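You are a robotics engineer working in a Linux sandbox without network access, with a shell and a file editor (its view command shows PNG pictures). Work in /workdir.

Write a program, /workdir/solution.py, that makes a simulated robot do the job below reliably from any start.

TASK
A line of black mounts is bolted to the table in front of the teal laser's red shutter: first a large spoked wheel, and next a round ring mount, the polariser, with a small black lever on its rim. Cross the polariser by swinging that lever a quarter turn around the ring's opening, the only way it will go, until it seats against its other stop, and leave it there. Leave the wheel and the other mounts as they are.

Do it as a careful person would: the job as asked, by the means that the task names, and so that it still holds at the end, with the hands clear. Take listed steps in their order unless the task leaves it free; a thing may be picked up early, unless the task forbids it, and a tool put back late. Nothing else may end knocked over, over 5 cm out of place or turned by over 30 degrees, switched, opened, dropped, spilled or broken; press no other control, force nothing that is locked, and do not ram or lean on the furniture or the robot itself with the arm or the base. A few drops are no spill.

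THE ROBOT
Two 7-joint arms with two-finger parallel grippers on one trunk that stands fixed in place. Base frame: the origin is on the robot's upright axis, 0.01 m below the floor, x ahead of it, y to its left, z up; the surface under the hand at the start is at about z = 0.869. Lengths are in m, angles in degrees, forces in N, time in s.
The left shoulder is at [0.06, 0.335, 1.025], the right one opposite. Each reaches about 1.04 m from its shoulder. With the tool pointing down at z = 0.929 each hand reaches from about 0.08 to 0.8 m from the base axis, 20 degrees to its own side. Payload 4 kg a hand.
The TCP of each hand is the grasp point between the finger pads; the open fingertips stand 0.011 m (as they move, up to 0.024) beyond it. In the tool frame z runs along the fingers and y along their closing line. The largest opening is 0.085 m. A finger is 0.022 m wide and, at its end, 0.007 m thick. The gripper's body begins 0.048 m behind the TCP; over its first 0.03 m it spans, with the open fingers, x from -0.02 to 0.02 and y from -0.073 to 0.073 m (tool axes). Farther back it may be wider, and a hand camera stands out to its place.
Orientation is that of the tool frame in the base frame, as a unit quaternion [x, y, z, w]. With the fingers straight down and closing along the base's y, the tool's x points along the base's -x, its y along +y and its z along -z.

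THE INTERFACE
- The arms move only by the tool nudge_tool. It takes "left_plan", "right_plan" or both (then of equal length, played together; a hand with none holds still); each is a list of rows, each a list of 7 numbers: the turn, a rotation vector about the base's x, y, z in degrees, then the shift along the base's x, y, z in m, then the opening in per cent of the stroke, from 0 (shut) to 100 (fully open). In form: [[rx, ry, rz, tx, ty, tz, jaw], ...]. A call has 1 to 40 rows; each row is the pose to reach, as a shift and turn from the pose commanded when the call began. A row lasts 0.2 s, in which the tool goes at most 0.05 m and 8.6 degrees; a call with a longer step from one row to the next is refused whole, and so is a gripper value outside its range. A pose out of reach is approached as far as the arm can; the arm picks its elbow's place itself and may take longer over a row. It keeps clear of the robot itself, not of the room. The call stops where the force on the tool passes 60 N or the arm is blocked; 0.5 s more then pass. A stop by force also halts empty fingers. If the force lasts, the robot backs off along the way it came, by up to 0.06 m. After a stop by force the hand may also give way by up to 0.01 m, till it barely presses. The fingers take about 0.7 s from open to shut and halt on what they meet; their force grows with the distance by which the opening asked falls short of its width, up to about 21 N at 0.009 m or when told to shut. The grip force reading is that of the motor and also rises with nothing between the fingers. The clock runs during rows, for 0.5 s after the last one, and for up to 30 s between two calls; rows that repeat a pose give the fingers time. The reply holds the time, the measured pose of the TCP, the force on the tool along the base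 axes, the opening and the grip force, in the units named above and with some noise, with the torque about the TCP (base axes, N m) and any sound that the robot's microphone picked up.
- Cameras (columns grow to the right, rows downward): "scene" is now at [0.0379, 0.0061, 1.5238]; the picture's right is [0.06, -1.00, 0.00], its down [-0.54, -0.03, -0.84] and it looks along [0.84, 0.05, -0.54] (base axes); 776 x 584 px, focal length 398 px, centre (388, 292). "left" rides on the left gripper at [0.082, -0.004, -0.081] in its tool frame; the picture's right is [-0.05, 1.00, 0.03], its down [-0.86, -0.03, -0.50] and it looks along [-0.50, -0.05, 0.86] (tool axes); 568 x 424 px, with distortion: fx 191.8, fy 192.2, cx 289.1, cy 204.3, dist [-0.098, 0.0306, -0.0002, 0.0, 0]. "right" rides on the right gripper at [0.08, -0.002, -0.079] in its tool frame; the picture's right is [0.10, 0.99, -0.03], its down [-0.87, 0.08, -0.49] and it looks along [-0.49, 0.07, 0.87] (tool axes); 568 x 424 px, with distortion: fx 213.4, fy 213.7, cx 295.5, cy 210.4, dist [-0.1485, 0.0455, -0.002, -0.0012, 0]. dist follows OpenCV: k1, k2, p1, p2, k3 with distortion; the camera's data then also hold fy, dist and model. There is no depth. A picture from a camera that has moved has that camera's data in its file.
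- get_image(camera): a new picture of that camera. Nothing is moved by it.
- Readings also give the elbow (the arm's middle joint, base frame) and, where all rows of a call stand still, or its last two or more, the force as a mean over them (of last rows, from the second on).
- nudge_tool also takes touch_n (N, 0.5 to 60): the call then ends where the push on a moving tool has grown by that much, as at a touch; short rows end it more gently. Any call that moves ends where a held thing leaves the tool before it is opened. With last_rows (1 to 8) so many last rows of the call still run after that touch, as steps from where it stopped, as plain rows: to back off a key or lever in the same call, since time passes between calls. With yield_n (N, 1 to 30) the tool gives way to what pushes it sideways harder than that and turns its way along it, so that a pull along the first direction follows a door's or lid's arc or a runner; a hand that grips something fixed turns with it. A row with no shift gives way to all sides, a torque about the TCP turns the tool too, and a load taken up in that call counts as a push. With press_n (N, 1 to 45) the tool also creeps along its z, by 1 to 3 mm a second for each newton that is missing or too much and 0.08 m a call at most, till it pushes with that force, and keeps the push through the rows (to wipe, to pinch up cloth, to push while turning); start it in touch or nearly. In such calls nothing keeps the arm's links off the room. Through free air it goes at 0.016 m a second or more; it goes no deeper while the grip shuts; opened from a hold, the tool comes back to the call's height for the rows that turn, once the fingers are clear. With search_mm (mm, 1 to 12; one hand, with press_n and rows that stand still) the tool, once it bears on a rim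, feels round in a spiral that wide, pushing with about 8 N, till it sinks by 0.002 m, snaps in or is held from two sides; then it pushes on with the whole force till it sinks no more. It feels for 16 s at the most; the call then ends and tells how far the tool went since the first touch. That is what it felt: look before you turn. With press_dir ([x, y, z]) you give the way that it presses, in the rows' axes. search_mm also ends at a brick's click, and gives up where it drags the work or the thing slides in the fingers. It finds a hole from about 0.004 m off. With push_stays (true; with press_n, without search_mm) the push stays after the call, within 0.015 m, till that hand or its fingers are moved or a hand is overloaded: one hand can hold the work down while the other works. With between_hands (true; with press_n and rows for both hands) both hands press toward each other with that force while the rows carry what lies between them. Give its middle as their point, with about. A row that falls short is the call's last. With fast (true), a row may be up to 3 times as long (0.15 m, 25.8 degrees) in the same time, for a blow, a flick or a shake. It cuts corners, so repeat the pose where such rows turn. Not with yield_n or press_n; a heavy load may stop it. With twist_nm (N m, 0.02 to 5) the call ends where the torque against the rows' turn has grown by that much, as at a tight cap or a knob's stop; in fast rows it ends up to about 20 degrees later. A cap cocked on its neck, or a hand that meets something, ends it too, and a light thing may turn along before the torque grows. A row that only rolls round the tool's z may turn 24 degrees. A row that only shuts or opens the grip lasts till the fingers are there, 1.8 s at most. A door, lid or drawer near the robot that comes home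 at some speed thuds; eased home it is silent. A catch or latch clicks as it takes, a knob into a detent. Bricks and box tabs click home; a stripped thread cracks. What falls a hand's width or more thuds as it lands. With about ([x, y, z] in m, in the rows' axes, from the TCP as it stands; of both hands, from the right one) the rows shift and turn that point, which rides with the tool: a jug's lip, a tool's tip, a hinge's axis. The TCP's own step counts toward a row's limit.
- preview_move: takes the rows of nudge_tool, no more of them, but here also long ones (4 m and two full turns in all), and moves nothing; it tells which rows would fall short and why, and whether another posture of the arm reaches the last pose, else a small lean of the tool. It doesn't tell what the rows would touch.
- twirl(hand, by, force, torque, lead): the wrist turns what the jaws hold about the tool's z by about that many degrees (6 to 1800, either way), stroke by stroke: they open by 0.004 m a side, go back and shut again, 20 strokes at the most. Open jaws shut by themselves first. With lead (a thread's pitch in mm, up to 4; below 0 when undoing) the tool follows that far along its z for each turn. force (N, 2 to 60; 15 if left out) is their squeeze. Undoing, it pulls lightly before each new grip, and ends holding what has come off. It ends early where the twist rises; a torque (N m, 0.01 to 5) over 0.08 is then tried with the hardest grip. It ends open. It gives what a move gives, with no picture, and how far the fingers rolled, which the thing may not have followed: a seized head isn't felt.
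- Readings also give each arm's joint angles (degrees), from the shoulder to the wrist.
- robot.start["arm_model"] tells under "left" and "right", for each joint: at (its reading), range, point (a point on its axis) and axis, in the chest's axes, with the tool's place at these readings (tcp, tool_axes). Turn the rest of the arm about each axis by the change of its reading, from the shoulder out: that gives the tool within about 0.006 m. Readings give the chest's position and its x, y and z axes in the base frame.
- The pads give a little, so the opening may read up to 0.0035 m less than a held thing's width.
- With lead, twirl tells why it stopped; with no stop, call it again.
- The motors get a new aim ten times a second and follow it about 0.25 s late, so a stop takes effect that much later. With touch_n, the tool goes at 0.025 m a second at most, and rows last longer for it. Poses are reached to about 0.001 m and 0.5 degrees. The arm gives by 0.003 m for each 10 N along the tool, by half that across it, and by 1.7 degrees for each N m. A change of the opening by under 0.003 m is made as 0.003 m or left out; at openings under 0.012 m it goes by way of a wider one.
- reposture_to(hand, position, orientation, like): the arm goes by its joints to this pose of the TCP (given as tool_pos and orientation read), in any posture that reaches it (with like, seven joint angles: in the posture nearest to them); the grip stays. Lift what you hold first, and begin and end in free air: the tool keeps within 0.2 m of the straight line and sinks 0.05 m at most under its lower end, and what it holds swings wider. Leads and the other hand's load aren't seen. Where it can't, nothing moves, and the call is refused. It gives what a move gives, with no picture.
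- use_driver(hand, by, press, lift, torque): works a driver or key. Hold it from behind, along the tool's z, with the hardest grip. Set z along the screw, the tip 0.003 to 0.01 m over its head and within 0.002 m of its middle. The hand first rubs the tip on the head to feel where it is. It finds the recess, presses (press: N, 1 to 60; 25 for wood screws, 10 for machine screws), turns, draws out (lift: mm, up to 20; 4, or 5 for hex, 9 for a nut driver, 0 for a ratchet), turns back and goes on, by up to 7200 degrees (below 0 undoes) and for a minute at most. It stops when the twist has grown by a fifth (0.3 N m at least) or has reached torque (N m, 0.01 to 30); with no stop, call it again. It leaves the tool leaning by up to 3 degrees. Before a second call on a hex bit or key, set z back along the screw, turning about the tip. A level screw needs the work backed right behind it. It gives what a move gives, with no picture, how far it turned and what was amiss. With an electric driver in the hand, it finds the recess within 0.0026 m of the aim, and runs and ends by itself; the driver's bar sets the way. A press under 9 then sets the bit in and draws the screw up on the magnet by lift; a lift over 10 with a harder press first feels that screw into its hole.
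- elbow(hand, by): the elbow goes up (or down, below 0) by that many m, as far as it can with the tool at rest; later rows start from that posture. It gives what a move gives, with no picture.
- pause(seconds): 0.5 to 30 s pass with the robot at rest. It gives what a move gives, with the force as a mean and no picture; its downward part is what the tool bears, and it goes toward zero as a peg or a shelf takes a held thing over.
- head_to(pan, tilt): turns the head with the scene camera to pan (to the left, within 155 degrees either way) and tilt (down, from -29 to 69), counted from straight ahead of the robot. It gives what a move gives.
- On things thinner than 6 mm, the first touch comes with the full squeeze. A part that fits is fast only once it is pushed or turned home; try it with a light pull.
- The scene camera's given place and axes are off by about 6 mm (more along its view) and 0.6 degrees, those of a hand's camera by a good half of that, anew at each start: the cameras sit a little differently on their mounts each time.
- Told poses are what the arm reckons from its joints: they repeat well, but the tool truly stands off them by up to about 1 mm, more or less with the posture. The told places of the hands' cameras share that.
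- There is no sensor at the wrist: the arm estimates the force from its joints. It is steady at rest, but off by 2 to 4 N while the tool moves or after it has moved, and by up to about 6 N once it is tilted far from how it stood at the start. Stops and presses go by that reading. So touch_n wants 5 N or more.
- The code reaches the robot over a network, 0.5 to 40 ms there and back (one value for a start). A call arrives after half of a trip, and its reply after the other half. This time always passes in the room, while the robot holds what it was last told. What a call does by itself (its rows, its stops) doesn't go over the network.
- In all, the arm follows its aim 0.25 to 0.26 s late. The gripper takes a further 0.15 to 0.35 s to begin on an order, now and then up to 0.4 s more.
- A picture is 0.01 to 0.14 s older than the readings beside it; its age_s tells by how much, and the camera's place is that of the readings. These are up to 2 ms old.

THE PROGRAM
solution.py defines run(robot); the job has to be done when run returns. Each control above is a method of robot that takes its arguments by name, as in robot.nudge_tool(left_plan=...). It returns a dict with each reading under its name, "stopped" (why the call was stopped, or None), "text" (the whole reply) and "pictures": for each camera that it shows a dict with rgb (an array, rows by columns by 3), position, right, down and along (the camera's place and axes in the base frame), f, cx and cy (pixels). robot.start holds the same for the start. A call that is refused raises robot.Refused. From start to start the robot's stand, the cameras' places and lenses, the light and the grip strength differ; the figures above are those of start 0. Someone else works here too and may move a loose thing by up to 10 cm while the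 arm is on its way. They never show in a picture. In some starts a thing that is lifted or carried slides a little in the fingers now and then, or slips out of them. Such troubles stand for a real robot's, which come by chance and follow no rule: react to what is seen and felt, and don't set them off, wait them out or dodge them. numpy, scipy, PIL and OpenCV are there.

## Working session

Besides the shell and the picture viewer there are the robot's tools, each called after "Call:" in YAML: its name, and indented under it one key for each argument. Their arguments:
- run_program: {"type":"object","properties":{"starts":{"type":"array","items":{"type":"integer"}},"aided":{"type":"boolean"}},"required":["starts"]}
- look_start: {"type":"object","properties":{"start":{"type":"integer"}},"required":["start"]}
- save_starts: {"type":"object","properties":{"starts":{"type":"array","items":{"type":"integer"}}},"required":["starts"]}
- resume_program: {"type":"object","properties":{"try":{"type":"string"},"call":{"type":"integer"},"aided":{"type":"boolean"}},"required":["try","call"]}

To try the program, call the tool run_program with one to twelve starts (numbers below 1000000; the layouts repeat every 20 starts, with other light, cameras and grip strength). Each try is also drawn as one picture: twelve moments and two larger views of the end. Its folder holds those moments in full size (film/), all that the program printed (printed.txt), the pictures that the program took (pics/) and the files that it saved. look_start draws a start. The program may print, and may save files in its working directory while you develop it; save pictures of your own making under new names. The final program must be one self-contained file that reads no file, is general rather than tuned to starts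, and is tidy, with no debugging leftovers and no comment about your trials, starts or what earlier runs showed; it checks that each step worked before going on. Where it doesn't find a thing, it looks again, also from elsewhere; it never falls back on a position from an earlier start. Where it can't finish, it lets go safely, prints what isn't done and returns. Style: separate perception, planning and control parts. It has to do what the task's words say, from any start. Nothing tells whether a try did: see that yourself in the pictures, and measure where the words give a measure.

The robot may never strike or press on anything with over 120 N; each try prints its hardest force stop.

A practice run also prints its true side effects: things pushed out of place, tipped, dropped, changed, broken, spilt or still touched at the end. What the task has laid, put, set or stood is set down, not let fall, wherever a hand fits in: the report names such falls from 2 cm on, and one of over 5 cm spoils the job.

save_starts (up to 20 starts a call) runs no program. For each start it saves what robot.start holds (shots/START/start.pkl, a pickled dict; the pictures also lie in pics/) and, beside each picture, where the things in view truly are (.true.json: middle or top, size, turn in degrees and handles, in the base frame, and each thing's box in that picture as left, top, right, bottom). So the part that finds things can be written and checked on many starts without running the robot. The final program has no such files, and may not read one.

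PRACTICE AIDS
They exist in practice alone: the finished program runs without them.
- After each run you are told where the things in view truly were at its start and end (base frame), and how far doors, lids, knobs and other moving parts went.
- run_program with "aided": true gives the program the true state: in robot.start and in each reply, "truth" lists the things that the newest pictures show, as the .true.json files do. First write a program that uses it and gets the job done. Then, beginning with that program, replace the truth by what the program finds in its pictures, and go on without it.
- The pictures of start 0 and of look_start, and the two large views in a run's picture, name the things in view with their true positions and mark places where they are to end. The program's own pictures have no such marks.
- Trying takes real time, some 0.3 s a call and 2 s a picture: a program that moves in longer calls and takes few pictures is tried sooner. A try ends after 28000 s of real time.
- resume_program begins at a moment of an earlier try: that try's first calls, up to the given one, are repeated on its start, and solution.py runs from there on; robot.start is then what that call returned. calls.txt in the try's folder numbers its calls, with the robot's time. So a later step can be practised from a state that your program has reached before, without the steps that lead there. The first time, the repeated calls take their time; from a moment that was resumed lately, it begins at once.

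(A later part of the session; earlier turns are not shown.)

Call:
run_program:
  starts: [31400,31401,31402,31403,31404,31405,31406,31407,31408,31409]

```text
start 31400: the program ran to its end; ended at 90 s after 54 calls; force stops 0; side effects: none; picture: runs/030_start31400/film.png
truly, at the start (base frame, m): polariser lever middle [0.88, -0.051, 0.973], turned to 0.0 degrees (shut 0.0, open 90.0); long steel post middle [0.616, 0.123, 0.919], turned -81.0 degrees; laser safety glasses middle [0.66, 0.31, 0.892], turned -59.0 degrees; short steel post middle [0.663, 0.154, 0.907], turned -124.0 degrees; blue glass filter middle [0.62, 0.005, 0.898], turned -144.0 degrees; red glass filter middle [0.647, 0.025, 0.898], turned -144.0 degrees; grey glass filter middle [0.674, 0.044, 0.898], turned -144.0 degrees; filter rack middle [0.652, 0.028, 0.881], turned -144.0 degrees; beam viewing card middle [0.543, -0.163, 0.869], turned -35.0 degrees
truly, at the end (base frame, m): polariser lever middle [0.871, -0.051, 0.964], turned to 90.0 degrees (shut 0.0, open 90.0); post holder thumbscrew middle [0.713, -0.124, 0.916], turned to 0.0 degrees (shut 0.0, open 360.0); flip beam block middle [0.949, -0.32, 0.946], turned to 90.0 degrees (shut 0.0, open 90.0); hex key middle [0.666, -0.271, 0.871], turned 5.0 degrees; red glass filter middle [0.647, 0.025, 0.898], turned -144.0 degrees; grey glass filter middle [0.674, 0.044, 0.898], turned -144.0 degrees; blue glass filter middle [0.62, 0.005, 0.898], turned -144.0 degrees; filter wheel middle [0.882, 0.121, 0.991], turned to 0.0 degrees (shut 0.0, open 270.0); filter rack middle [0.652, 0.028, 0.881], turned -144.0 degrees; beam viewing card middle [0.543, -0.163, 0.869], turned -35.0 degrees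; lint-free wipe middle [1.033, -0.02, 0.869], its own corners [[0.934, 0.018, 0.869], [0.934, 0.018, 0.87], [1.125, 0.033, 0.87], [1.125, 0.033, 0.869]], 52% lying open; long steel post middle [0.616, 0.123, 0.919], turned -81.0 degrees; laser safety glasses middle [0.66, 0.31, 0.892], turned -59.0 degrees; short steel post middle [0.663, 0.154, 0.907], turned -124.0 degrees; power meter middle [0.686, -0.467, 0.909], turned -90.0 degrees; sensor lead middle [0.842, -0.497, 0.898]
truly, parts that move: polariser lever turns from 0 (shut) to 90 (open) degrees: 0 at the start, 0 to 90 on the way, 90 at the end; post holder thumbscrew turns from 0 (shut) to 360 (open) degrees: 0 at the start, 0 to 0 on the way, 0 at the end; meter on key slides from 0 (shut) to 1 (open) mm: -0 at the start, -0 to -0 on the way, -0 at the end; meter zero key slides from 0 (shut) to 1 (open) mm: -0 at the start, -0 to -0 on the way, -0 at the end; flip beam block turns from 0 (shut) to 90 (open) degrees: 90 at the start, 90 to 90 on the way, 90 at the end; filter wheel turns from 0 (shut) to 270 (open) degrees: 0 at the start, 0 to 0 on the way, 0 at the end; beam shutter turns from 0 (shut) to 70 (open) degrees: -0 at the start, -0 to -0 on the way, -0 at the end; laser power knob turns from 0 (shut) to 270 (open) degrees: 135 at the start, 135 to 135 on the way, 135 at the end
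The polariser is crossed: its lever is on the stop, seen at 91 degrees.

start 31401: the program ran to its end; ended at 88 s after 54 calls; force stops 0; side effects: none; picture: runs/030_start31401/film.png
truly, at the start (base frame, m): polariser lever middle [0.905, 0.01, 0.942], turned to 0.0 degrees (shut 0.0, open 90.0); beam viewing card middle [0.605, -0.15, 0.84], turned -96.0 degrees; long steel post middle [0.607, 0.256, 0.889], turned -49.0 degrees; grey glass filter middle [0.629, 0.111, 0.869], turned -39.0 degrees; red glass filter middle [0.654, 0.09, 0.869], turned -39.0 degrees; laser safety glasses middle [0.653, 0.356, 0.863], turned -63.0 degrees; filter rack middle [0.65, 0.094, 0.852], turned -39.0 degrees; post holder thumbscrew middle [0.743, -0.068, 0.887], turned to 0.0 degrees (shut 0.0, open 360.0); blue glass filter middle [0.68, 0.07, 0.869], turned -39.0 degrees; hex key middle [0.702, -0.265, 0.842], turned -17.0 degrees; short steel post middle [0.717, 0.185, 0.877], turned -109.0 degrees; meter on key middle [0.682, -0.451, 0.891], slid to -0.0 (shut 0.0, open 0.001); power meter middle [0.728, -0.406, 0.879], turned -89.0 degrees
truly, at the end (base frame, m): polariser lever middle [0.896, 0.009, 0.933], turned to 90.0 degrees (shut 0.0, open 90.0); post holder thumbscrew middle [0.743, -0.068, 0.887], turned to 0.0 degrees (shut 0.0, open 360.0); flip beam block middle [0.982, -0.252, 0.916], turned to 90.0 degrees (shut 0.0, open 90.0); blue glass filter middle [0.68, 0.07, 0.869], turned -39.0 degrees; filter wheel middle [0.901, 0.178, 0.96], turned to 0.0 degrees (shut 0.0, open 270.0); red glass filter middle [0.654, 0.09, 0.869], turned -39.0 degrees; hex key middle [0.702, -0.265, 0.842], turned -17.0 degrees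; beam viewing card middle [0.605, -0.15, 0.84], turned -96.0 degrees; filter rack middle [0.65, 0.094, 0.852], turned -39.0 degrees; grey glass filter middle [0.629, 0.111, 0.869], turned -39.0 degrees; short steel post middle [0.717, 0.185, 0.877], turned -109.0 degrees; lint-free wipe middle [1.054, 0.045, 0.84], its own corners [[0.956, 0.079, 0.84], [0.956, 0.079, 0.841], [1.142, 0.1, 0.841], [1.142, 0.1, 0.84]], 52% lying open; power meter middle [0.728, -0.406, 0.879], turned -89.0 degrees; laser safety glasses middle [0.653, 0.356, 0.863], turned -63.0 degrees; screw dish middle [1.112, -0.191, 0.859], turned -140.0 degrees; long steel post middle [0.607, 0.256, 0.889], turned -49.0 degrees
truly, parts that move: polariser lever turns from 0 (shut) to 90 (open) degrees: 0 at the start, 0 to 90 on the way, 90 at the end; post holder thumbscrew turns from 0 (shut) to 360 (open) degrees: 0 at the start, 0 to 0 on the way, 0 at the end; meter on key slides from 0 (shut) to 1 (open) mm: -0 at the start, -0 to -0 on the way, -0 at the end; meter zero key slides from 0 (shut) to 1 (open) mm: -0 at the start, -0 to -0 on the way, -0 at the end; flip beam block turns from 0 (shut) to 90 (open) degrees: 90 at the start, 90 to 90 on the way, 90 at the end; filter wheel turns from 0 (shut) to 270 (open) degrees: 0 at the start, 0 to 0 on the way, 0 at the end; beam shutter turns from 0 (shut) to 70 (open) degrees: -0 at the start, -0 to -0 on the way, -0 at the end
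The polariser is crossed: its lever is on the stop, seen at 92 degrees.

start 31402: the program ran to its end; ended at 95 s after 53 calls; force stops 0; side effects: none; picture: runs/030_start31402/film.png
truly, at the start (base frame, m): polariser lever middle [0.893, -0.198, 1.066], turned to 0.0 degrees (shut 0.0, open 90.0); long steel post middle [0.606, 0.097, 1.007], turned -60.0 degrees; short steel post middle [0.659, 0.07, 0.993], turned -132.0 degrees; red glass filter middle [0.63, -0.161, 0.984], turned -126.0 degrees; grey glass filter middle [0.651, -0.131, 0.984], turned -126.0 degrees; blue glass filter middle [0.608, -0.19, 0.984], turned -126.0 degrees; filter rack middle [0.633, -0.156, 0.965], turned -126.0 degrees; beam viewing card middle [0.54, -0.317, 0.952], turned -123.0 degrees; laser safety glasses middle [0.688, 0.234, 0.978], turned -97.0 degrees
truly, at the end (base frame, m): polariser lever middle [0.883, -0.197, 1.056], turned to 90.0 degrees (shut 0.0, open 90.0); post holder thumbscrew middle [0.701, -0.258, 1.004], turned to 0.0 degrees (shut 0.0, open 360.0); red glass filter middle [0.63, -0.161, 0.984], turned -126.0 degrees; blue glass filter middle [0.608, -0.19, 0.984], turned -126.0 degrees; grey glass filter middle [0.651, -0.131, 0.984], turned -126.0 degrees; filter rack middle [0.633, -0.156, 0.965], turned -126.0 degrees; flip beam block middle [0.935, -0.501, 1.037], turned to 90.0 degrees (shut 0.0, open 90.0); filter wheel middle [0.916, -0.011, 1.086], turned to 0.0 degrees (shut 0.0, open 270.0); hex key middle [0.641, -0.422, 0.954], turned -66.0 degrees; beam viewing card middle [0.54, -0.317, 0.952], turned -123.0 degrees; lint-free wipe middle [1.064, -0.183, 0.952], its own corners [[0.961, -0.129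, 0.952], [0.961, -0.13, 0.952], [1.17, -0.137, 0.952], [1.17, -0.136, 0.952]], 52% lying open; laser safety glasses middle [0.688, 0.234, 0.978], turned -97.0 degrees; short steel post middle [0.659, 0.07, 0.993], turned -132.0 degrees; screw dish middle [1.091, -0.457, 0.973], turned -64.0 degrees; power meter middle [0.629, -0.63, 0.996], turned -97.0 degrees
truly, parts that move: polariser lever turns from 0 (shut) to 90 (open) degrees: 0 at the start, 0 to 90 on the way, 90 at the end; post holder thumbscrew turns from 0 (shut) to 360 (open) degrees: 0 at the start, 0 to 0 on the way, 0 at the end; filter wheel turns from 0 (shut) to 270 (open) degrees: 0 at the start, 0 to 0 on the way, 0 at the end; flip beam block turns from 0 (shut) to 90 (open) degrees: 90 at the start, 90 to 90 on the way, 90 at the end; beam shutter turns from 0 (shut) to 70 (open) degrees: -0 at the start, -0 to -0 on the way, -0 at the end; laser power knob turns from 0 (shut) to 270 (open) degrees: 135 at the start, 135 to 135 on the way, 135 at the end
The polariser is crossed: its lever is on the stop, seen at 92 degrees.

start 31403: the program ran to its end; ended at 86 s after 52 calls; force stops 0; side effects: none; picture: runs/030_start31403/film.png
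truly, at the start (base frame, m): polariser lever middle [0.861, -0.019, 0.932], turned to 0.0 degrees (shut 0.0, open 90.0); beam viewing card middle [0.525, -0.143, 0.832], turned -79.0 degrees; blue glass filter middle [0.615, -0.022, 0.86], turned -124.0 degrees; post holder thumbscrew middle [0.698, -0.088, 0.877], turned to 0.0 degrees (shut 0.0, open 360.0); long steel post middle [0.606, 0.232, 0.88], turned -119.0 degrees; meter on key middle [0.62, -0.461, 0.882], slid to -0.0 (shut 0.0, open 0.001); red glass filter middle [0.633, 0.005, 0.86], turned -124.0 degrees; power meter middle [0.668, -0.419, 0.87], turned -91.0 degrees; meter zero key middle [0.62, -0.461, 0.852], slid to -0.0 (shut 0.0, open 0.001); short steel post middle [0.637, 0.171, 0.868], turned -37.0 degrees; filter rack middle [0.636, 0.009, 0.843], turned -124.0 degrees; cap screw middle [0.565, -0.496, 0.835], turned 7.0 degrees; grey glass filter middle [0.651, 0.031, 0.86], turned -124.0 degrees; hex key middle [0.719, -0.232, 0.834], turned 37.0 degrees
truly, at the end (base frame, m): polariser lever middle [0.852, -0.019, 0.923], turned to 90.0 degrees (shut 0.0, open 90.0); post holder thumbscrew middle [0.698, -0.088, 0.877], turned to 0.0 degrees (shut 0.0, open 360.0); hex key middle [0.719, -0.232, 0.834], turned 37.0 degrees; blue glass filter middle [0.615, -0.022, 0.86], turned -124.0 degrees; red glass filter middle [0.633, 0.005, 0.86], turned -124.0 degrees; grey glass filter middle [0.651, 0.031, 0.86], turned -124.0 degrees; flip beam block middle [0.924, -0.28, 0.906], turned to 90.0 degrees (shut 0.0, open 90.0); filter rack middle [0.636, 0.009, 0.843], turned -124.0 degrees; filter wheel middle [0.864, 0.147, 0.949], turned to 0.0 degrees (shut 0.0, open 270.0);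 beam viewing card middle [0.525, -0.143, 0.832], turned -79.0 degrees; lint-free wipe middle [1.009, 0.009, 0.832], its own corners [[0.914, 0.047, 0.832], [0.914, 0.047, 0.832], [1.098, 0.059, 0.832], [1.098, 0.059, 0.832]], 52% lying open; short steel post middle [0.637, 0.171, 0.868], turned -37.0 degrees; power meter middle [0.668, -0.419, 0.87], turned -91.0 degrees; sensor lead middle [0.808, -0.455, 0.861]; meter on key middle [0.62, -0.461, 0.882], slid to -0.0 (shut 0.0, open 0.001); beam shutter middle [0.887, 0.268, 0.942], turned to -0.0 degrees (shut 0.0, open 70.0)
truly, parts that move: polariser lever turns from 0 (shut) to 90 (open) degrees: 0 at the start, 0 to 90 on the way, 90 at the end; post holder thumbscrew turns from 0 (shut) to 360 (open) degrees: 0 at the start, 0 to 0 on the way, 0 at the end; meter on key slides from 0 (shut) to 1 (open) mm: -0 at the start, -0 to -0 on the way, -0 at the end; meter zero key slides from 0 (shut) to 1 (open) mm: -0 at the start, -0 to -0 on the way, -0 at the end; flip beam block turns from 0 (shut) to 90 (open) degrees: 90 at the start, 90 to 90 on the way, 90 at the end; filter wheel turns from 0 (shut) to 270 (open) degrees: 0 at the start, 0 to 0 on the way, 0 at the end; beam shutter turns from 0 (shut) to 70 (open) degrees: -0 at the start, -0 to -0 on the way, -0 at the end; laser power knob turns from 0 (shut) to 270 (open) degrees: 135 at the start, 135 to 135 on the way, 135 at the end
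The polariser is crossed: its lever is on the stop, seen at 93 degrees.

start 31404: the program ran to its end; ended at 84 s after 51 calls; force stops 0; side effects: none; picture: runs/030_start31404/film.png
truly, at the start (base frame, m): polariser lever middle [0.84, -0.076, 0.964], turned to 0.0 degrees (shut 0.0, open 90.0); long steel post middle [0.573, 0.096, 0.909], turned -126.0 degrees; laser safety glasses middle [0.575, 0.266, 0.883], turned -95.0 degrees; short steel post middle [0.671, 0.097, 0.897], turned -77.0 degrees; blue glass filter middle [0.588, -0.131, 0.889], turned -93.0 degrees; red glass filter middle [0.589, -0.098, 0.889], turned -93.0 degrees; grey glass filter middle [0.591, -0.064, 0.889], turned -93.0 degrees; beam viewing card middle [0.587, -0.309, 0.859], turned -89.0 degrees; filter rack middle [0.589, -0.092, 0.871], turned -93.0 degrees; post holder thumbscrew middle [0.678, -0.164, 0.907], turned to 0.0 degrees (shut 0.0, open 360.0); laser power knob middle [0.755, 0.306, 0.912], turned to 135.0 degrees (shut 0.0, open 270.0); filter wheel middle [0.826, 0.097, 0.982], turned to 0.0 degrees (shut 0.0, open 270.0); laser switch middle [0.749, 0.383, 0.917], turned to 0.0 degrees (shut 0.0, open 90.0); beam shutter middle [0.836, 0.225, 0.974], turned to -0.0 degrees (shut 0.0, open 70.0)
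truly, at the end (base frame, m): polariser lever middle [0.831, -0.076, 0.955], turned to 90.0 degrees (shut 0.0, open 90.0); post holder thumbscrew middle [0.678, -0.164, 0.907], turned to 0.0 degrees (shut 0.0, open 360.0); blue glass filter middle [0.588, -0.131, 0.889], turned -93.0 degrees; red glass filter middle [0.589, -0.098, 0.889], turned -93.0 degrees; grey glass filter middle [0.591, -0.064, 0.889], turned -93.0 degrees; flip beam block middle [0.933, -0.34, 0.937], turned to 90.0 degrees (shut 0.0, open 90.0); filter rack middle [0.589, -0.092, 0.871], turned -93.0 degrees; hex key middle [0.73, -0.344, 0.861], turned -37.0 degrees; filter wheel middle [0.826, 0.097, 0.982], turned to 0.0 degrees (shut 0.0, open 270.0); beam viewing card middle [0.587, -0.309, 0.859], turned -89.0 degrees; laser safety glasses middle [0.575, 0.266, 0.883], turned -95.0 degrees; short steel post middle [0.671, 0.097, 0.897], turned -77.0 degrees; lint-free wipe middle [0.991, -0.031, 0.859], its own corners [[0.888, -0.001, 0.859], [0.888, -0.002, 0.86], [1.078, 0.03, 0.86], [1.078, 0.031, 0.859]], 52% lying open; long steel post middle [0.573, 0.096, 0.909], turned -126.0 degrees; power meter middle [0.681, -0.512, 0.9], turned -85.0 degrees; screw dish middle [1.05, -0.311, 0.879], turned -78.0 degrees
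truly, parts that move: polariser lever turns from 0 (shut) to 90 (open) degrees: 0 at the start, 0 to 90 on the way, 90 at the end; post holder thumbscrew turns from 0 (shut) to 360 (open) degrees: 0 at the start, 0 to 0 on the way, 0 at the end; laser power knob turns from 0 (shut) to 270 (open) degrees: 135 at the start, 135 to 135 on the way, 135 at the end; filter wheel turns from 0 (shut) to 270 (open) degrees: 0 at the start, 0 to 0 on the way, 0 at the end; laser switch turns from 0 (shut) to 90 (open) degrees: 0 at the start, 0 to 0 on the way, 0 at the end; beam shutter turns from 0 (shut) to 70 (open) degrees: -0 at the start, -0 to -0 on the way, -0 at the end; flip beam block turns from 0 (shut) to 90 (open) degrees: 90 at the start, 90 to 90 on the way, 90 at the end; meter on key slides from 0 (shut) to 1 (open) mm: -0 at the start, -0 to -0 on the way, -0 at the end
The polariser is crossed: its lever is on the stop, seen at 91 degrees.

start 31405: the program ran to its end; ended at 89 s after 51 calls; force stops 0; side effects: none; picture: runs/030_start31405/film.png
truly, at the start (base frame, m): polariser lever middle [0.986, 0.005, 0.953], turned to 0.0 degrees (shut 0.0, open 90.0); grey glass filter middle [0.723, 0.127, 0.879], turned -54.0 degrees; long steel post middle [0.752, 0.225, 0.899], turned -35.0 degrees; red glass filter middle [0.742, 0.1, 0.879], turned -54.0 degrees; filter rack middle [0.739, 0.104, 0.862], turned -54.0 degrees; laser safety glasses middle [0.769, 0.362, 0.873], turned -32.0 degrees
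truly, at the end (base frame, m): polariser lever middle [0.977, 0.005, 0.944], turned to 90.0 degrees (shut 0.0, open 90.0); post holder thumbscrew middle [0.817, -0.063, 0.897], turned to 0.0 degrees (shut 0.0, open 360.0); hex key middle [0.81, -0.223, 0.852], turned 21.0 degrees; flip beam block middle [1.046, -0.266, 0.926], turned to 90.0 degrees (shut 0.0, open 90.0); blue glass filter middle [0.762, 0.073, 0.879], turned -54.0 degrees; beam viewing card middle [0.733, -0.153, 0.85], turned -143.0 degrees; filter wheel middle [0.994, 0.175, 0.971], turned to 0.0 degrees (shut 0.0, open 270.0); red glass filter middle [0.742, 0.1, 0.879], turned -54.0 degrees; short steel post middle [0.786, 0.157, 0.887], turned -106.0 degrees; filter rack middle [0.739, 0.104, 0.862], turned -54.0 degrees; grey glass filter middle [0.723, 0.127, 0.879], turned -54.0 degrees; lint-free wipe middle [1.14, 0.03, 0.85], its own corners [[1.043, 0.072, 0.849], [1.043, 0.071, 0.85], [1.233, 0.08, 0.85], [1.233, 0.08, 0.849]], 52% lying open; long steel post middle [0.752, 0.225, 0.899], turned -35.0 degrees; power meter middle [0.779, -0.404, 0.89], turned -92.0 degrees; screw dish middle [1.224, -0.185, 0.869], turned -41.0 degrees; beam shutter middle [1.019, 0.3, 0.963], turned to -0.0 degrees (shut 0.0, open 70.0)
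truly, parts that move: polariser lever turns from 0 (shut) to 90 (open) degrees: 0 at the start, 0 to 90 on the way, 90 at the end; meter on key slides from 0 (shut) to 1 (open) mm: -0 at the start, -0 to -0 on the way, -0 at the end; post holder thumbscrew turns from 0 (shut) to 360 (open) degrees: 0 at the start, 0 to 0 on the way, 0 at the end; meter zero key slides from 0 (shut) to 1 (open) mm: -0 at the start, -0 to -0 on the way, -0 at the end; flip beam block turns from 0 (shut) to 90 (open) degrees: 90 at the start, 90 to 90 on the way, 90 at the end; filter wheel turns from 0 (shut) to 270 (open) degrees: 0 at the start, 0 to 0 on the way, 0 at the end; beam shutter turns from 0 (shut) to 70 (open) degrees: -0 at the start, -0 to -0 on the way, -0 at the end; laser power knob turns from 0 (shut) to 270 (open) degrees: 135 at the start, 135 to 135 on the way, 135 at the end
The polariser is crossed: its lever is on the stop, seen at 94 degrees.

start 31406: the program ran to its end; ended at 87 s after 53 calls; force stops 0; side effects: none; picture: runs/030_start31406/film.png
truly, at the start (base frame, m): polariser lever middle [0.905, 0.092, 0.982], turned to 0.0 degrees (shut 0.0, open 90.0); long steel post middle [0.652, 0.312, 0.927], turned -40.0 degrees; grey glass filter middle [0.631, 0.187, 0.906], turned -42.0 degrees; beam viewing card middle [0.57, -0.086, 0.876], turned -131.0 degrees; red glass filter middle [0.657, 0.165, 0.906], turned -42.0 degrees; filter rack middle [0.653, 0.169, 0.888], turned -42.0 degrees; blue glass filter middle [0.682, 0.142, 0.906], turned -42.0 degrees; hex key middle [0.685, -0.088, 0.878], turned -52.0 degrees
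truly, at the end (base frame, m): polariser lever middle [0.896, 0.092, 0.973], turned to 90.0 degrees (shut 0.0, open 90.0); post holder thumbscrew middle [0.729, 0.032, 0.924], turned to 0.0 degrees (shut 0.0, open 360.0); blue glass filter middle [0.682, 0.142, 0.906], turned -42.0 degrees; hex key middle [0.685, -0.088, 0.878], turned -52.0 degrees; flip beam block middle [0.951, -0.186, 0.954], turned to 90.0 degrees (shut 0.0, open 90.0); red glass filter middle [0.657, 0.165, 0.906], turned -42.0 degrees; filter wheel middle [0.922, 0.265, 1.0], turned to 0.0 degrees (shut 0.0, open 270.0); filter rack middle [0.653, 0.169, 0.888], turned -42.0 degrees; grey glass filter middle [0.631, 0.187, 0.906], turned -42.0 degrees; beam viewing card middle [0.57, -0.086, 0.876], turned -131.0 degrees; lint-free wipe middle [1.062, 0.109, 0.876], its own corners [[0.966, 0.156, 0.876], [0.966, 0.156, 0.877], [1.16, 0.154, 0.877], [1.16, 0.155, 0.876]], 52% lying open; long steel post middle [0.652, 0.312, 0.927], turned -40.0 degrees; power meter middle [0.672, -0.312, 0.917], turned -96.0 degrees; short steel post middle [0.735, 0.339, 0.915], turned -72.0 degrees; laser safety glasses middle [0.71, 0.478, 0.9], turned -106.0 degrees; sensor lead middle [0.822, -0.358, 0.906]
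truly, parts that move: polariser lever turns from 0 (shut) to 90 (open) degrees: 0 at the start, 0 to 90 on the way, 90 at the end; meter on key slides from 0 (shut) to 1 (open) mm: -0 at the start, -0 to -0 on the way, -0 at the end; meter zero key slides from 0 (shut) to 1 (open) mm: -0 at the start, -0 to -0 on the way, -0 at the end; post holder thumbscrew turns from 0 (shut) to 360 (open) degrees: 0 at the start, 0 to 0 on the way, 0 at the end; flip beam block turns from 0 (shut) to 90 (open) degrees: 90 at the start, 90 to 90 on the way, 90 at the end; filter wheel turns from 0 (shut) to 270 (open) degrees: 0 at the start, 0 to 0 on the way, 0 at the end; beam shutter turns from 0 (shut) to 70 (open) degrees: -0 at the start, -0 to -0 on the way, -0 at the end; laser power knob turns from 0 (shut) to 270 (open) degrees: 135 at the start, 135 to 135 on the way, 135 at the end
The polariser is crossed: its lever is on the stop, seen at 92 degrees.

start 31407: the program ran to its end; ended at 87 s after 53 calls; force stops 0; side effects: none; picture: runs/030_start31407/film.png
truly, at the start (base frame, m): polariser lever middle [0.844, -0.039, 0.982], turned to 0.0 degrees (shut 0.0, open 90.0); long steel post middle [0.599, 0.187, 0.927], turned -65.0 degrees; beam viewing card middle [0.508, -0.158, 0.877], turned -137.0 degrees; short steel post middle [0.641, 0.198, 0.915], turned -53.0 degrees; hex key middle [0.622, -0.227, 0.879], turned -15.0 degrees; post holder thumbscrew middle [0.668, -0.097, 0.924], turned to 0.0 degrees (shut 0.0, open 360.0); blue glass filter middle [0.629, -0.035, 0.906], turned -133.0 degrees; laser safety glasses middle [0.645, 0.369, 0.9], turned -140.0 degrees; red glass filter middle [0.652, -0.011, 0.906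], turned -133.0 degrees; grey glass filter middle [0.675, 0.014, 0.906], turned -133.0 degrees; meter on key middle [0.555, -0.479, 0.929], slid to -0.0 (shut 0.0, open 0.001); power meter middle [0.608, -0.439, 0.917], turned -96.0 degrees; filter rack middle [0.656, -0.006, 0.889], turned -133.0 degrees; meter zero key middle [0.555, -0.479, 0.898], slid to -0.0 (shut 0.0, open 0.001); cap screw middle [0.496, -0.505, 0.88], turned -110.0 degrees; cap screw middle [0.492, -0.537, 0.88], turned 11.0 degrees
truly, at the end (base frame, m): polariser lever middle [0.835, -0.038, 0.973], turned to 90.0 degrees (shut 0.0, open 90.0); post holder thumbscrew middle [0.668, -0.097, 0.924], turned to 0.0 degrees (shut 0.0, open 360.0); blue glass filter middle [0.629, -0.035, 0.906], turned -133.0 degrees; red glass filter middle [0.652, -0.011, 0.906], turned -133.0 degrees; grey glass filter middle [0.675, 0.014, 0.906], turned -133.0 degrees; filter rack middle [0.656, -0.006, 0.889], turned -133.0 degrees; hex key middle [0.622, -0.227, 0.879], turned -15.0 degrees; flip beam block middle [0.887, -0.316, 0.954], turned to 90.0 degrees (shut 0.0, open 90.0); filter wheel middle [0.862, 0.133, 1.0], turned to 0.0 degrees (shut 0.0, open 270.0); beam viewing card middle [0.508, -0.158, 0.877], turned -137.0 degrees; laser safety glasses middle [0.645, 0.369, 0.9], turned -140.0 degrees; lint-free wipe middle [1.001, -0.023, 0.877], its own corners [[0.905, 0.025, 0.877], [0.905, 0.025, 0.877], [1.098, 0.022, 0.877], [1.098, 0.022, 0.877]], 52% lying open; long steel post middle [0.599, 0.187, 0.927], turned -65.0 degrees; short steel post middle [0.641, 0.198, 0.915], turned -53.0 degrees; power meter middle [0.608, -0.439, 0.917], turned -96.0 degrees; sensor lead middle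 [0.752, -0.489, 0.907]
truly, parts that move: polariser lever turns from 0 (shut) to 90 (open) degrees: 0 at the start, 0 to 90 on the way, 90 at the end; post holder thumbscrew turns from 0 (shut) to 360 (open) degrees: 0 at the start, 0 to 0 on the way, 0 at the end; meter on key slides from 0 (shut) to 1 (open) mm: -0 at the start, -0 to -0 on the way, -0 at the end; meter zero key slides from 0 (shut) to 1 (open) mm: -0 at the start, -0 to -0 on the way, -0 at the end; flip beam block turns from 0 (shut) to 90 (open) degrees: 90 at the start, 90 to 90 on the way, 90 at the end; filter wheel turns from 0 (shut) to 270 (open) degrees: 0 at the start, 0 to 0 on the way, 0 at the end; beam shutter turns from 0 (shut) to 70 (open) degrees: -0 at the start, -0 to -0 on the way, -0 at the end; laser power knob turns from 0 (shut) to 270 (open) degrees: 135 at the start, 135 to 135 on the way, 135 at the end
The polariser is crossed: its lever is on the stop, seen at 91 degrees.

start 31408: the program ran to its end; ended at 91 s after 53 calls; force stops 0; side effects: none; picture: runs/030_start31408/film.png
truly, at the start (base frame, m): polariser lever middle [0.922, 0.069, 1.071], turned to 0.0 degrees (shut 0.0, open 90.0); grey glass filter middle [0.634, 0.152, 0.987], turned -35.0 degrees; long steel post middle [0.614, 0.312, 1.01], turned -24.0 degrees; red glass filter middle [0.664, 0.131, 0.987], turned -35.0 degrees; filter rack middle [0.659, 0.134, 0.968], turned -35.0 degrees; beam viewing card middle [0.673, -0.116, 0.955], turned -79.0 degrees; blue glass filter middle [0.695, 0.11, 0.987], turned -35.0 degrees; laser safety glasses middle [0.597, 0.45, 0.981], turned -80.0 degrees; short steel post middle [0.713, 0.232, 0.997], turned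 -49.0 degrees
truly, at the end (base frame, m): polariser lever middle [0.912, 0.068, 1.061], turned to 90.0 degrees (shut 0.0, open 90.0); post holder thumbscrew middle [0.746, -0.037, 1.008], turned to 0.0 degrees (shut 0.0, open 360.0); blue glass filter middle [0.695, 0.11, 0.987], turned -35.0 degrees; laser safety glasses middle [0.597, 0.45, 0.981], turned -80.0 degrees; beam viewing card middle [0.673, -0.116, 0.955], turned -79.0 degrees; flip beam block middle [1.037, -0.221, 1.041], turned to 90.0 degrees (shut 0.0, open 90.0); filter wheel middle [0.9, 0.26, 1.091], turned to 0.0 degrees (shut 0.0, open 270.0); red glass filter middle [0.664, 0.131, 0.987], turned -35.0 degrees; hex key middle [0.761, -0.234, 0.957], turned -8.0 degrees; filter rack middle [0.659, 0.134, 0.968], turned -35.0 degrees; long steel post middle [0.614, 0.312, 1.01], turned -24.0 degrees; grey glass filter middle [0.634, 0.152, 0.987], turned -35.0 degrees; short steel post middle [0.713, 0.232, 0.997], turned -49.0 degrees; lint-free wipe middle [1.088, 0.125, 0.955], its own corners [[0.973, 0.153, 0.955], [0.973, 0.153, 0.955], [1.182, 0.197, 0.955], [1.182, 0.197, 0.955]], 52% lying open; power meter middle [0.766, -0.422, 1.0], turned -83.0 degrees
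truly, parts that move: polariser lever turns from 0 (shut) to 90 (open) degrees: 0 at the start, 0 to 90 on the way, 90 at the end; post holder thumbscrew turns from 0 (shut) to 360 (open) degrees: 0 at the start, 0 to 0 on the way, 0 at the end; meter on key slides from 0 (shut) to 2 (open) mm: -0 at the start, -0 to -0 on the way, -0 at the end; meter zero key slides from 0 (shut) to 2 (open) mm: -0 at the start, -0 to -0 on the way, -0 at the end; filter wheel turns from 0 (shut) to 270 (open) degrees: 0 at the start, 0 to 0 on the way, 0 at the end; flip beam block turns from 0 (shut) to 90 (open) degrees: 90 at the start, 90 to 90 on the way, 90 at the end; beam shutter turns from 0 (shut) to 70 (open) degrees: -0 at the start, -0 to -0 on the way, -0 at the end
The polariser is crossed: its lever is on the stop, seen at 91 degrees.

start 31409: the program ran to its end; ended at 90 s after 52 calls; force stops 0; side effects: none; picture: runs/030_start31409/film.png
truly, at the start (base frame, m): polariser lever middle [0.912, -0.077, 0.954], turned to 0.0 degrees (shut 0.0, open 90.0); long steel post middle [0.604, 0.169, 0.9], turned -94.0 degrees; beam viewing card middle [0.595, -0.187, 0.85], turned -71.0 degrees; blue glass filter middle [0.661, -0.062, 0.879], turned -103.0 degrees; short steel post middle [0.68, 0.16, 0.888], turned -135.0 degrees; grey glass filter middle [0.676, 0.003, 0.879], turned -103.0 degrees; red glass filter middle [0.668, -0.029, 0.879], turned -103.0 degrees; filter rack middle [0.67, -0.024, 0.862], turned -103.0 degrees; post holder thumbscrew middle [0.745, -0.151, 0.897], turned to 0.0 degrees (shut 0.0, open 360.0); hex key middle [0.681, -0.35, 0.852], turned 19.0 degrees; laser safety glasses middle [0.668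, 0.295, 0.873], turned -120.0 degrees
truly, at the end (base frame, m): polariser lever middle [0.903, -0.077, 0.945], turned to 90.0 degrees (shut 0.0, open 90.0); post holder thumbscrew middle [0.745, -0.151, 0.897], turned to 0.0 degrees (shut 0.0, open 360.0); blue glass filter middle [0.661, -0.062, 0.879], turned -103.0 degrees; flip beam block middle [0.981, -0.345, 0.927], turned to 90.0 degrees (shut 0.0, open 90.0); red glass filter middle [0.668, -0.029, 0.879], turned -103.0 degrees; filter wheel middle [0.914, 0.094, 0.971], turned to 0.0 degrees (shut 0.0, open 270.0); grey glass filter middle [0.676, 0.003, 0.879], turned -103.0 degrees; filter rack middle [0.67, -0.024, 0.862], turned -103.0 degrees; hex key middle [0.681, -0.35, 0.852], turned 19.0 degrees; beam viewing card middle [0.595, -0.187, 0.85], turned -71.0 degrees; lint-free wipe middle [1.065, -0.046, 0.85], its own corners [[0.966, -0.008, 0.85], [0.966, -0.009, 0.851], [1.156, 0.007, 0.85], [1.156, 0.007, 0.85]], 52% lying open; power meter middle [0.719, -0.493, 0.89], turned -90.0 degrees; laser safety glasses middle [0.668, 0.295, 0.873], turned -120.0 degrees; short steel post middle [0.68, 0.16, 0.888], turned -135.0 degrees; screw dish middle [1.152, -0.261, 0.87], turned -120.0 degrees; sensor lead middle [0.872, -0.524, 0.879]
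truly, parts that move: polariser lever turns from 0 (shut) to 90 (open) degrees: 0 at the start, 0 to 90 on the way, 90 at the end; post holder thumbscrew turns from 0 (shut) to 360 (open) degrees: 0 at the start, 0 to 0 on the way, 0 at the end; meter on key slides from 0 (shut) to 1 (open) mm: -0 at the start, -0 to -0 on the way, -0 at the end; meter zero key slides from 0 (shut) to 1 (open) mm: -0 at the start, -0 to -0 on the way, -0 at the end; flip beam block turns from 0 (shut) to 90 (open) degrees: 90 at the start, 90 to 90 on the way, 90 at the end; filter wheel turns from 0 (shut) to 270 (open) degrees: 0 at the start, 0 to 0 on the way, 0 at the end; beam shutter turns from 0 (shut) to 70 (open) degrees: -0 at the start, -0 to -0 on the way, -0 at the end; laser power knob turns from 0 (shut) to 270 (open) degrees: 135 at the start, 135 to 135 on the way, 135 at the end
The polariser is crossed: its lever is on the stop, seen at 92 degrees.
```

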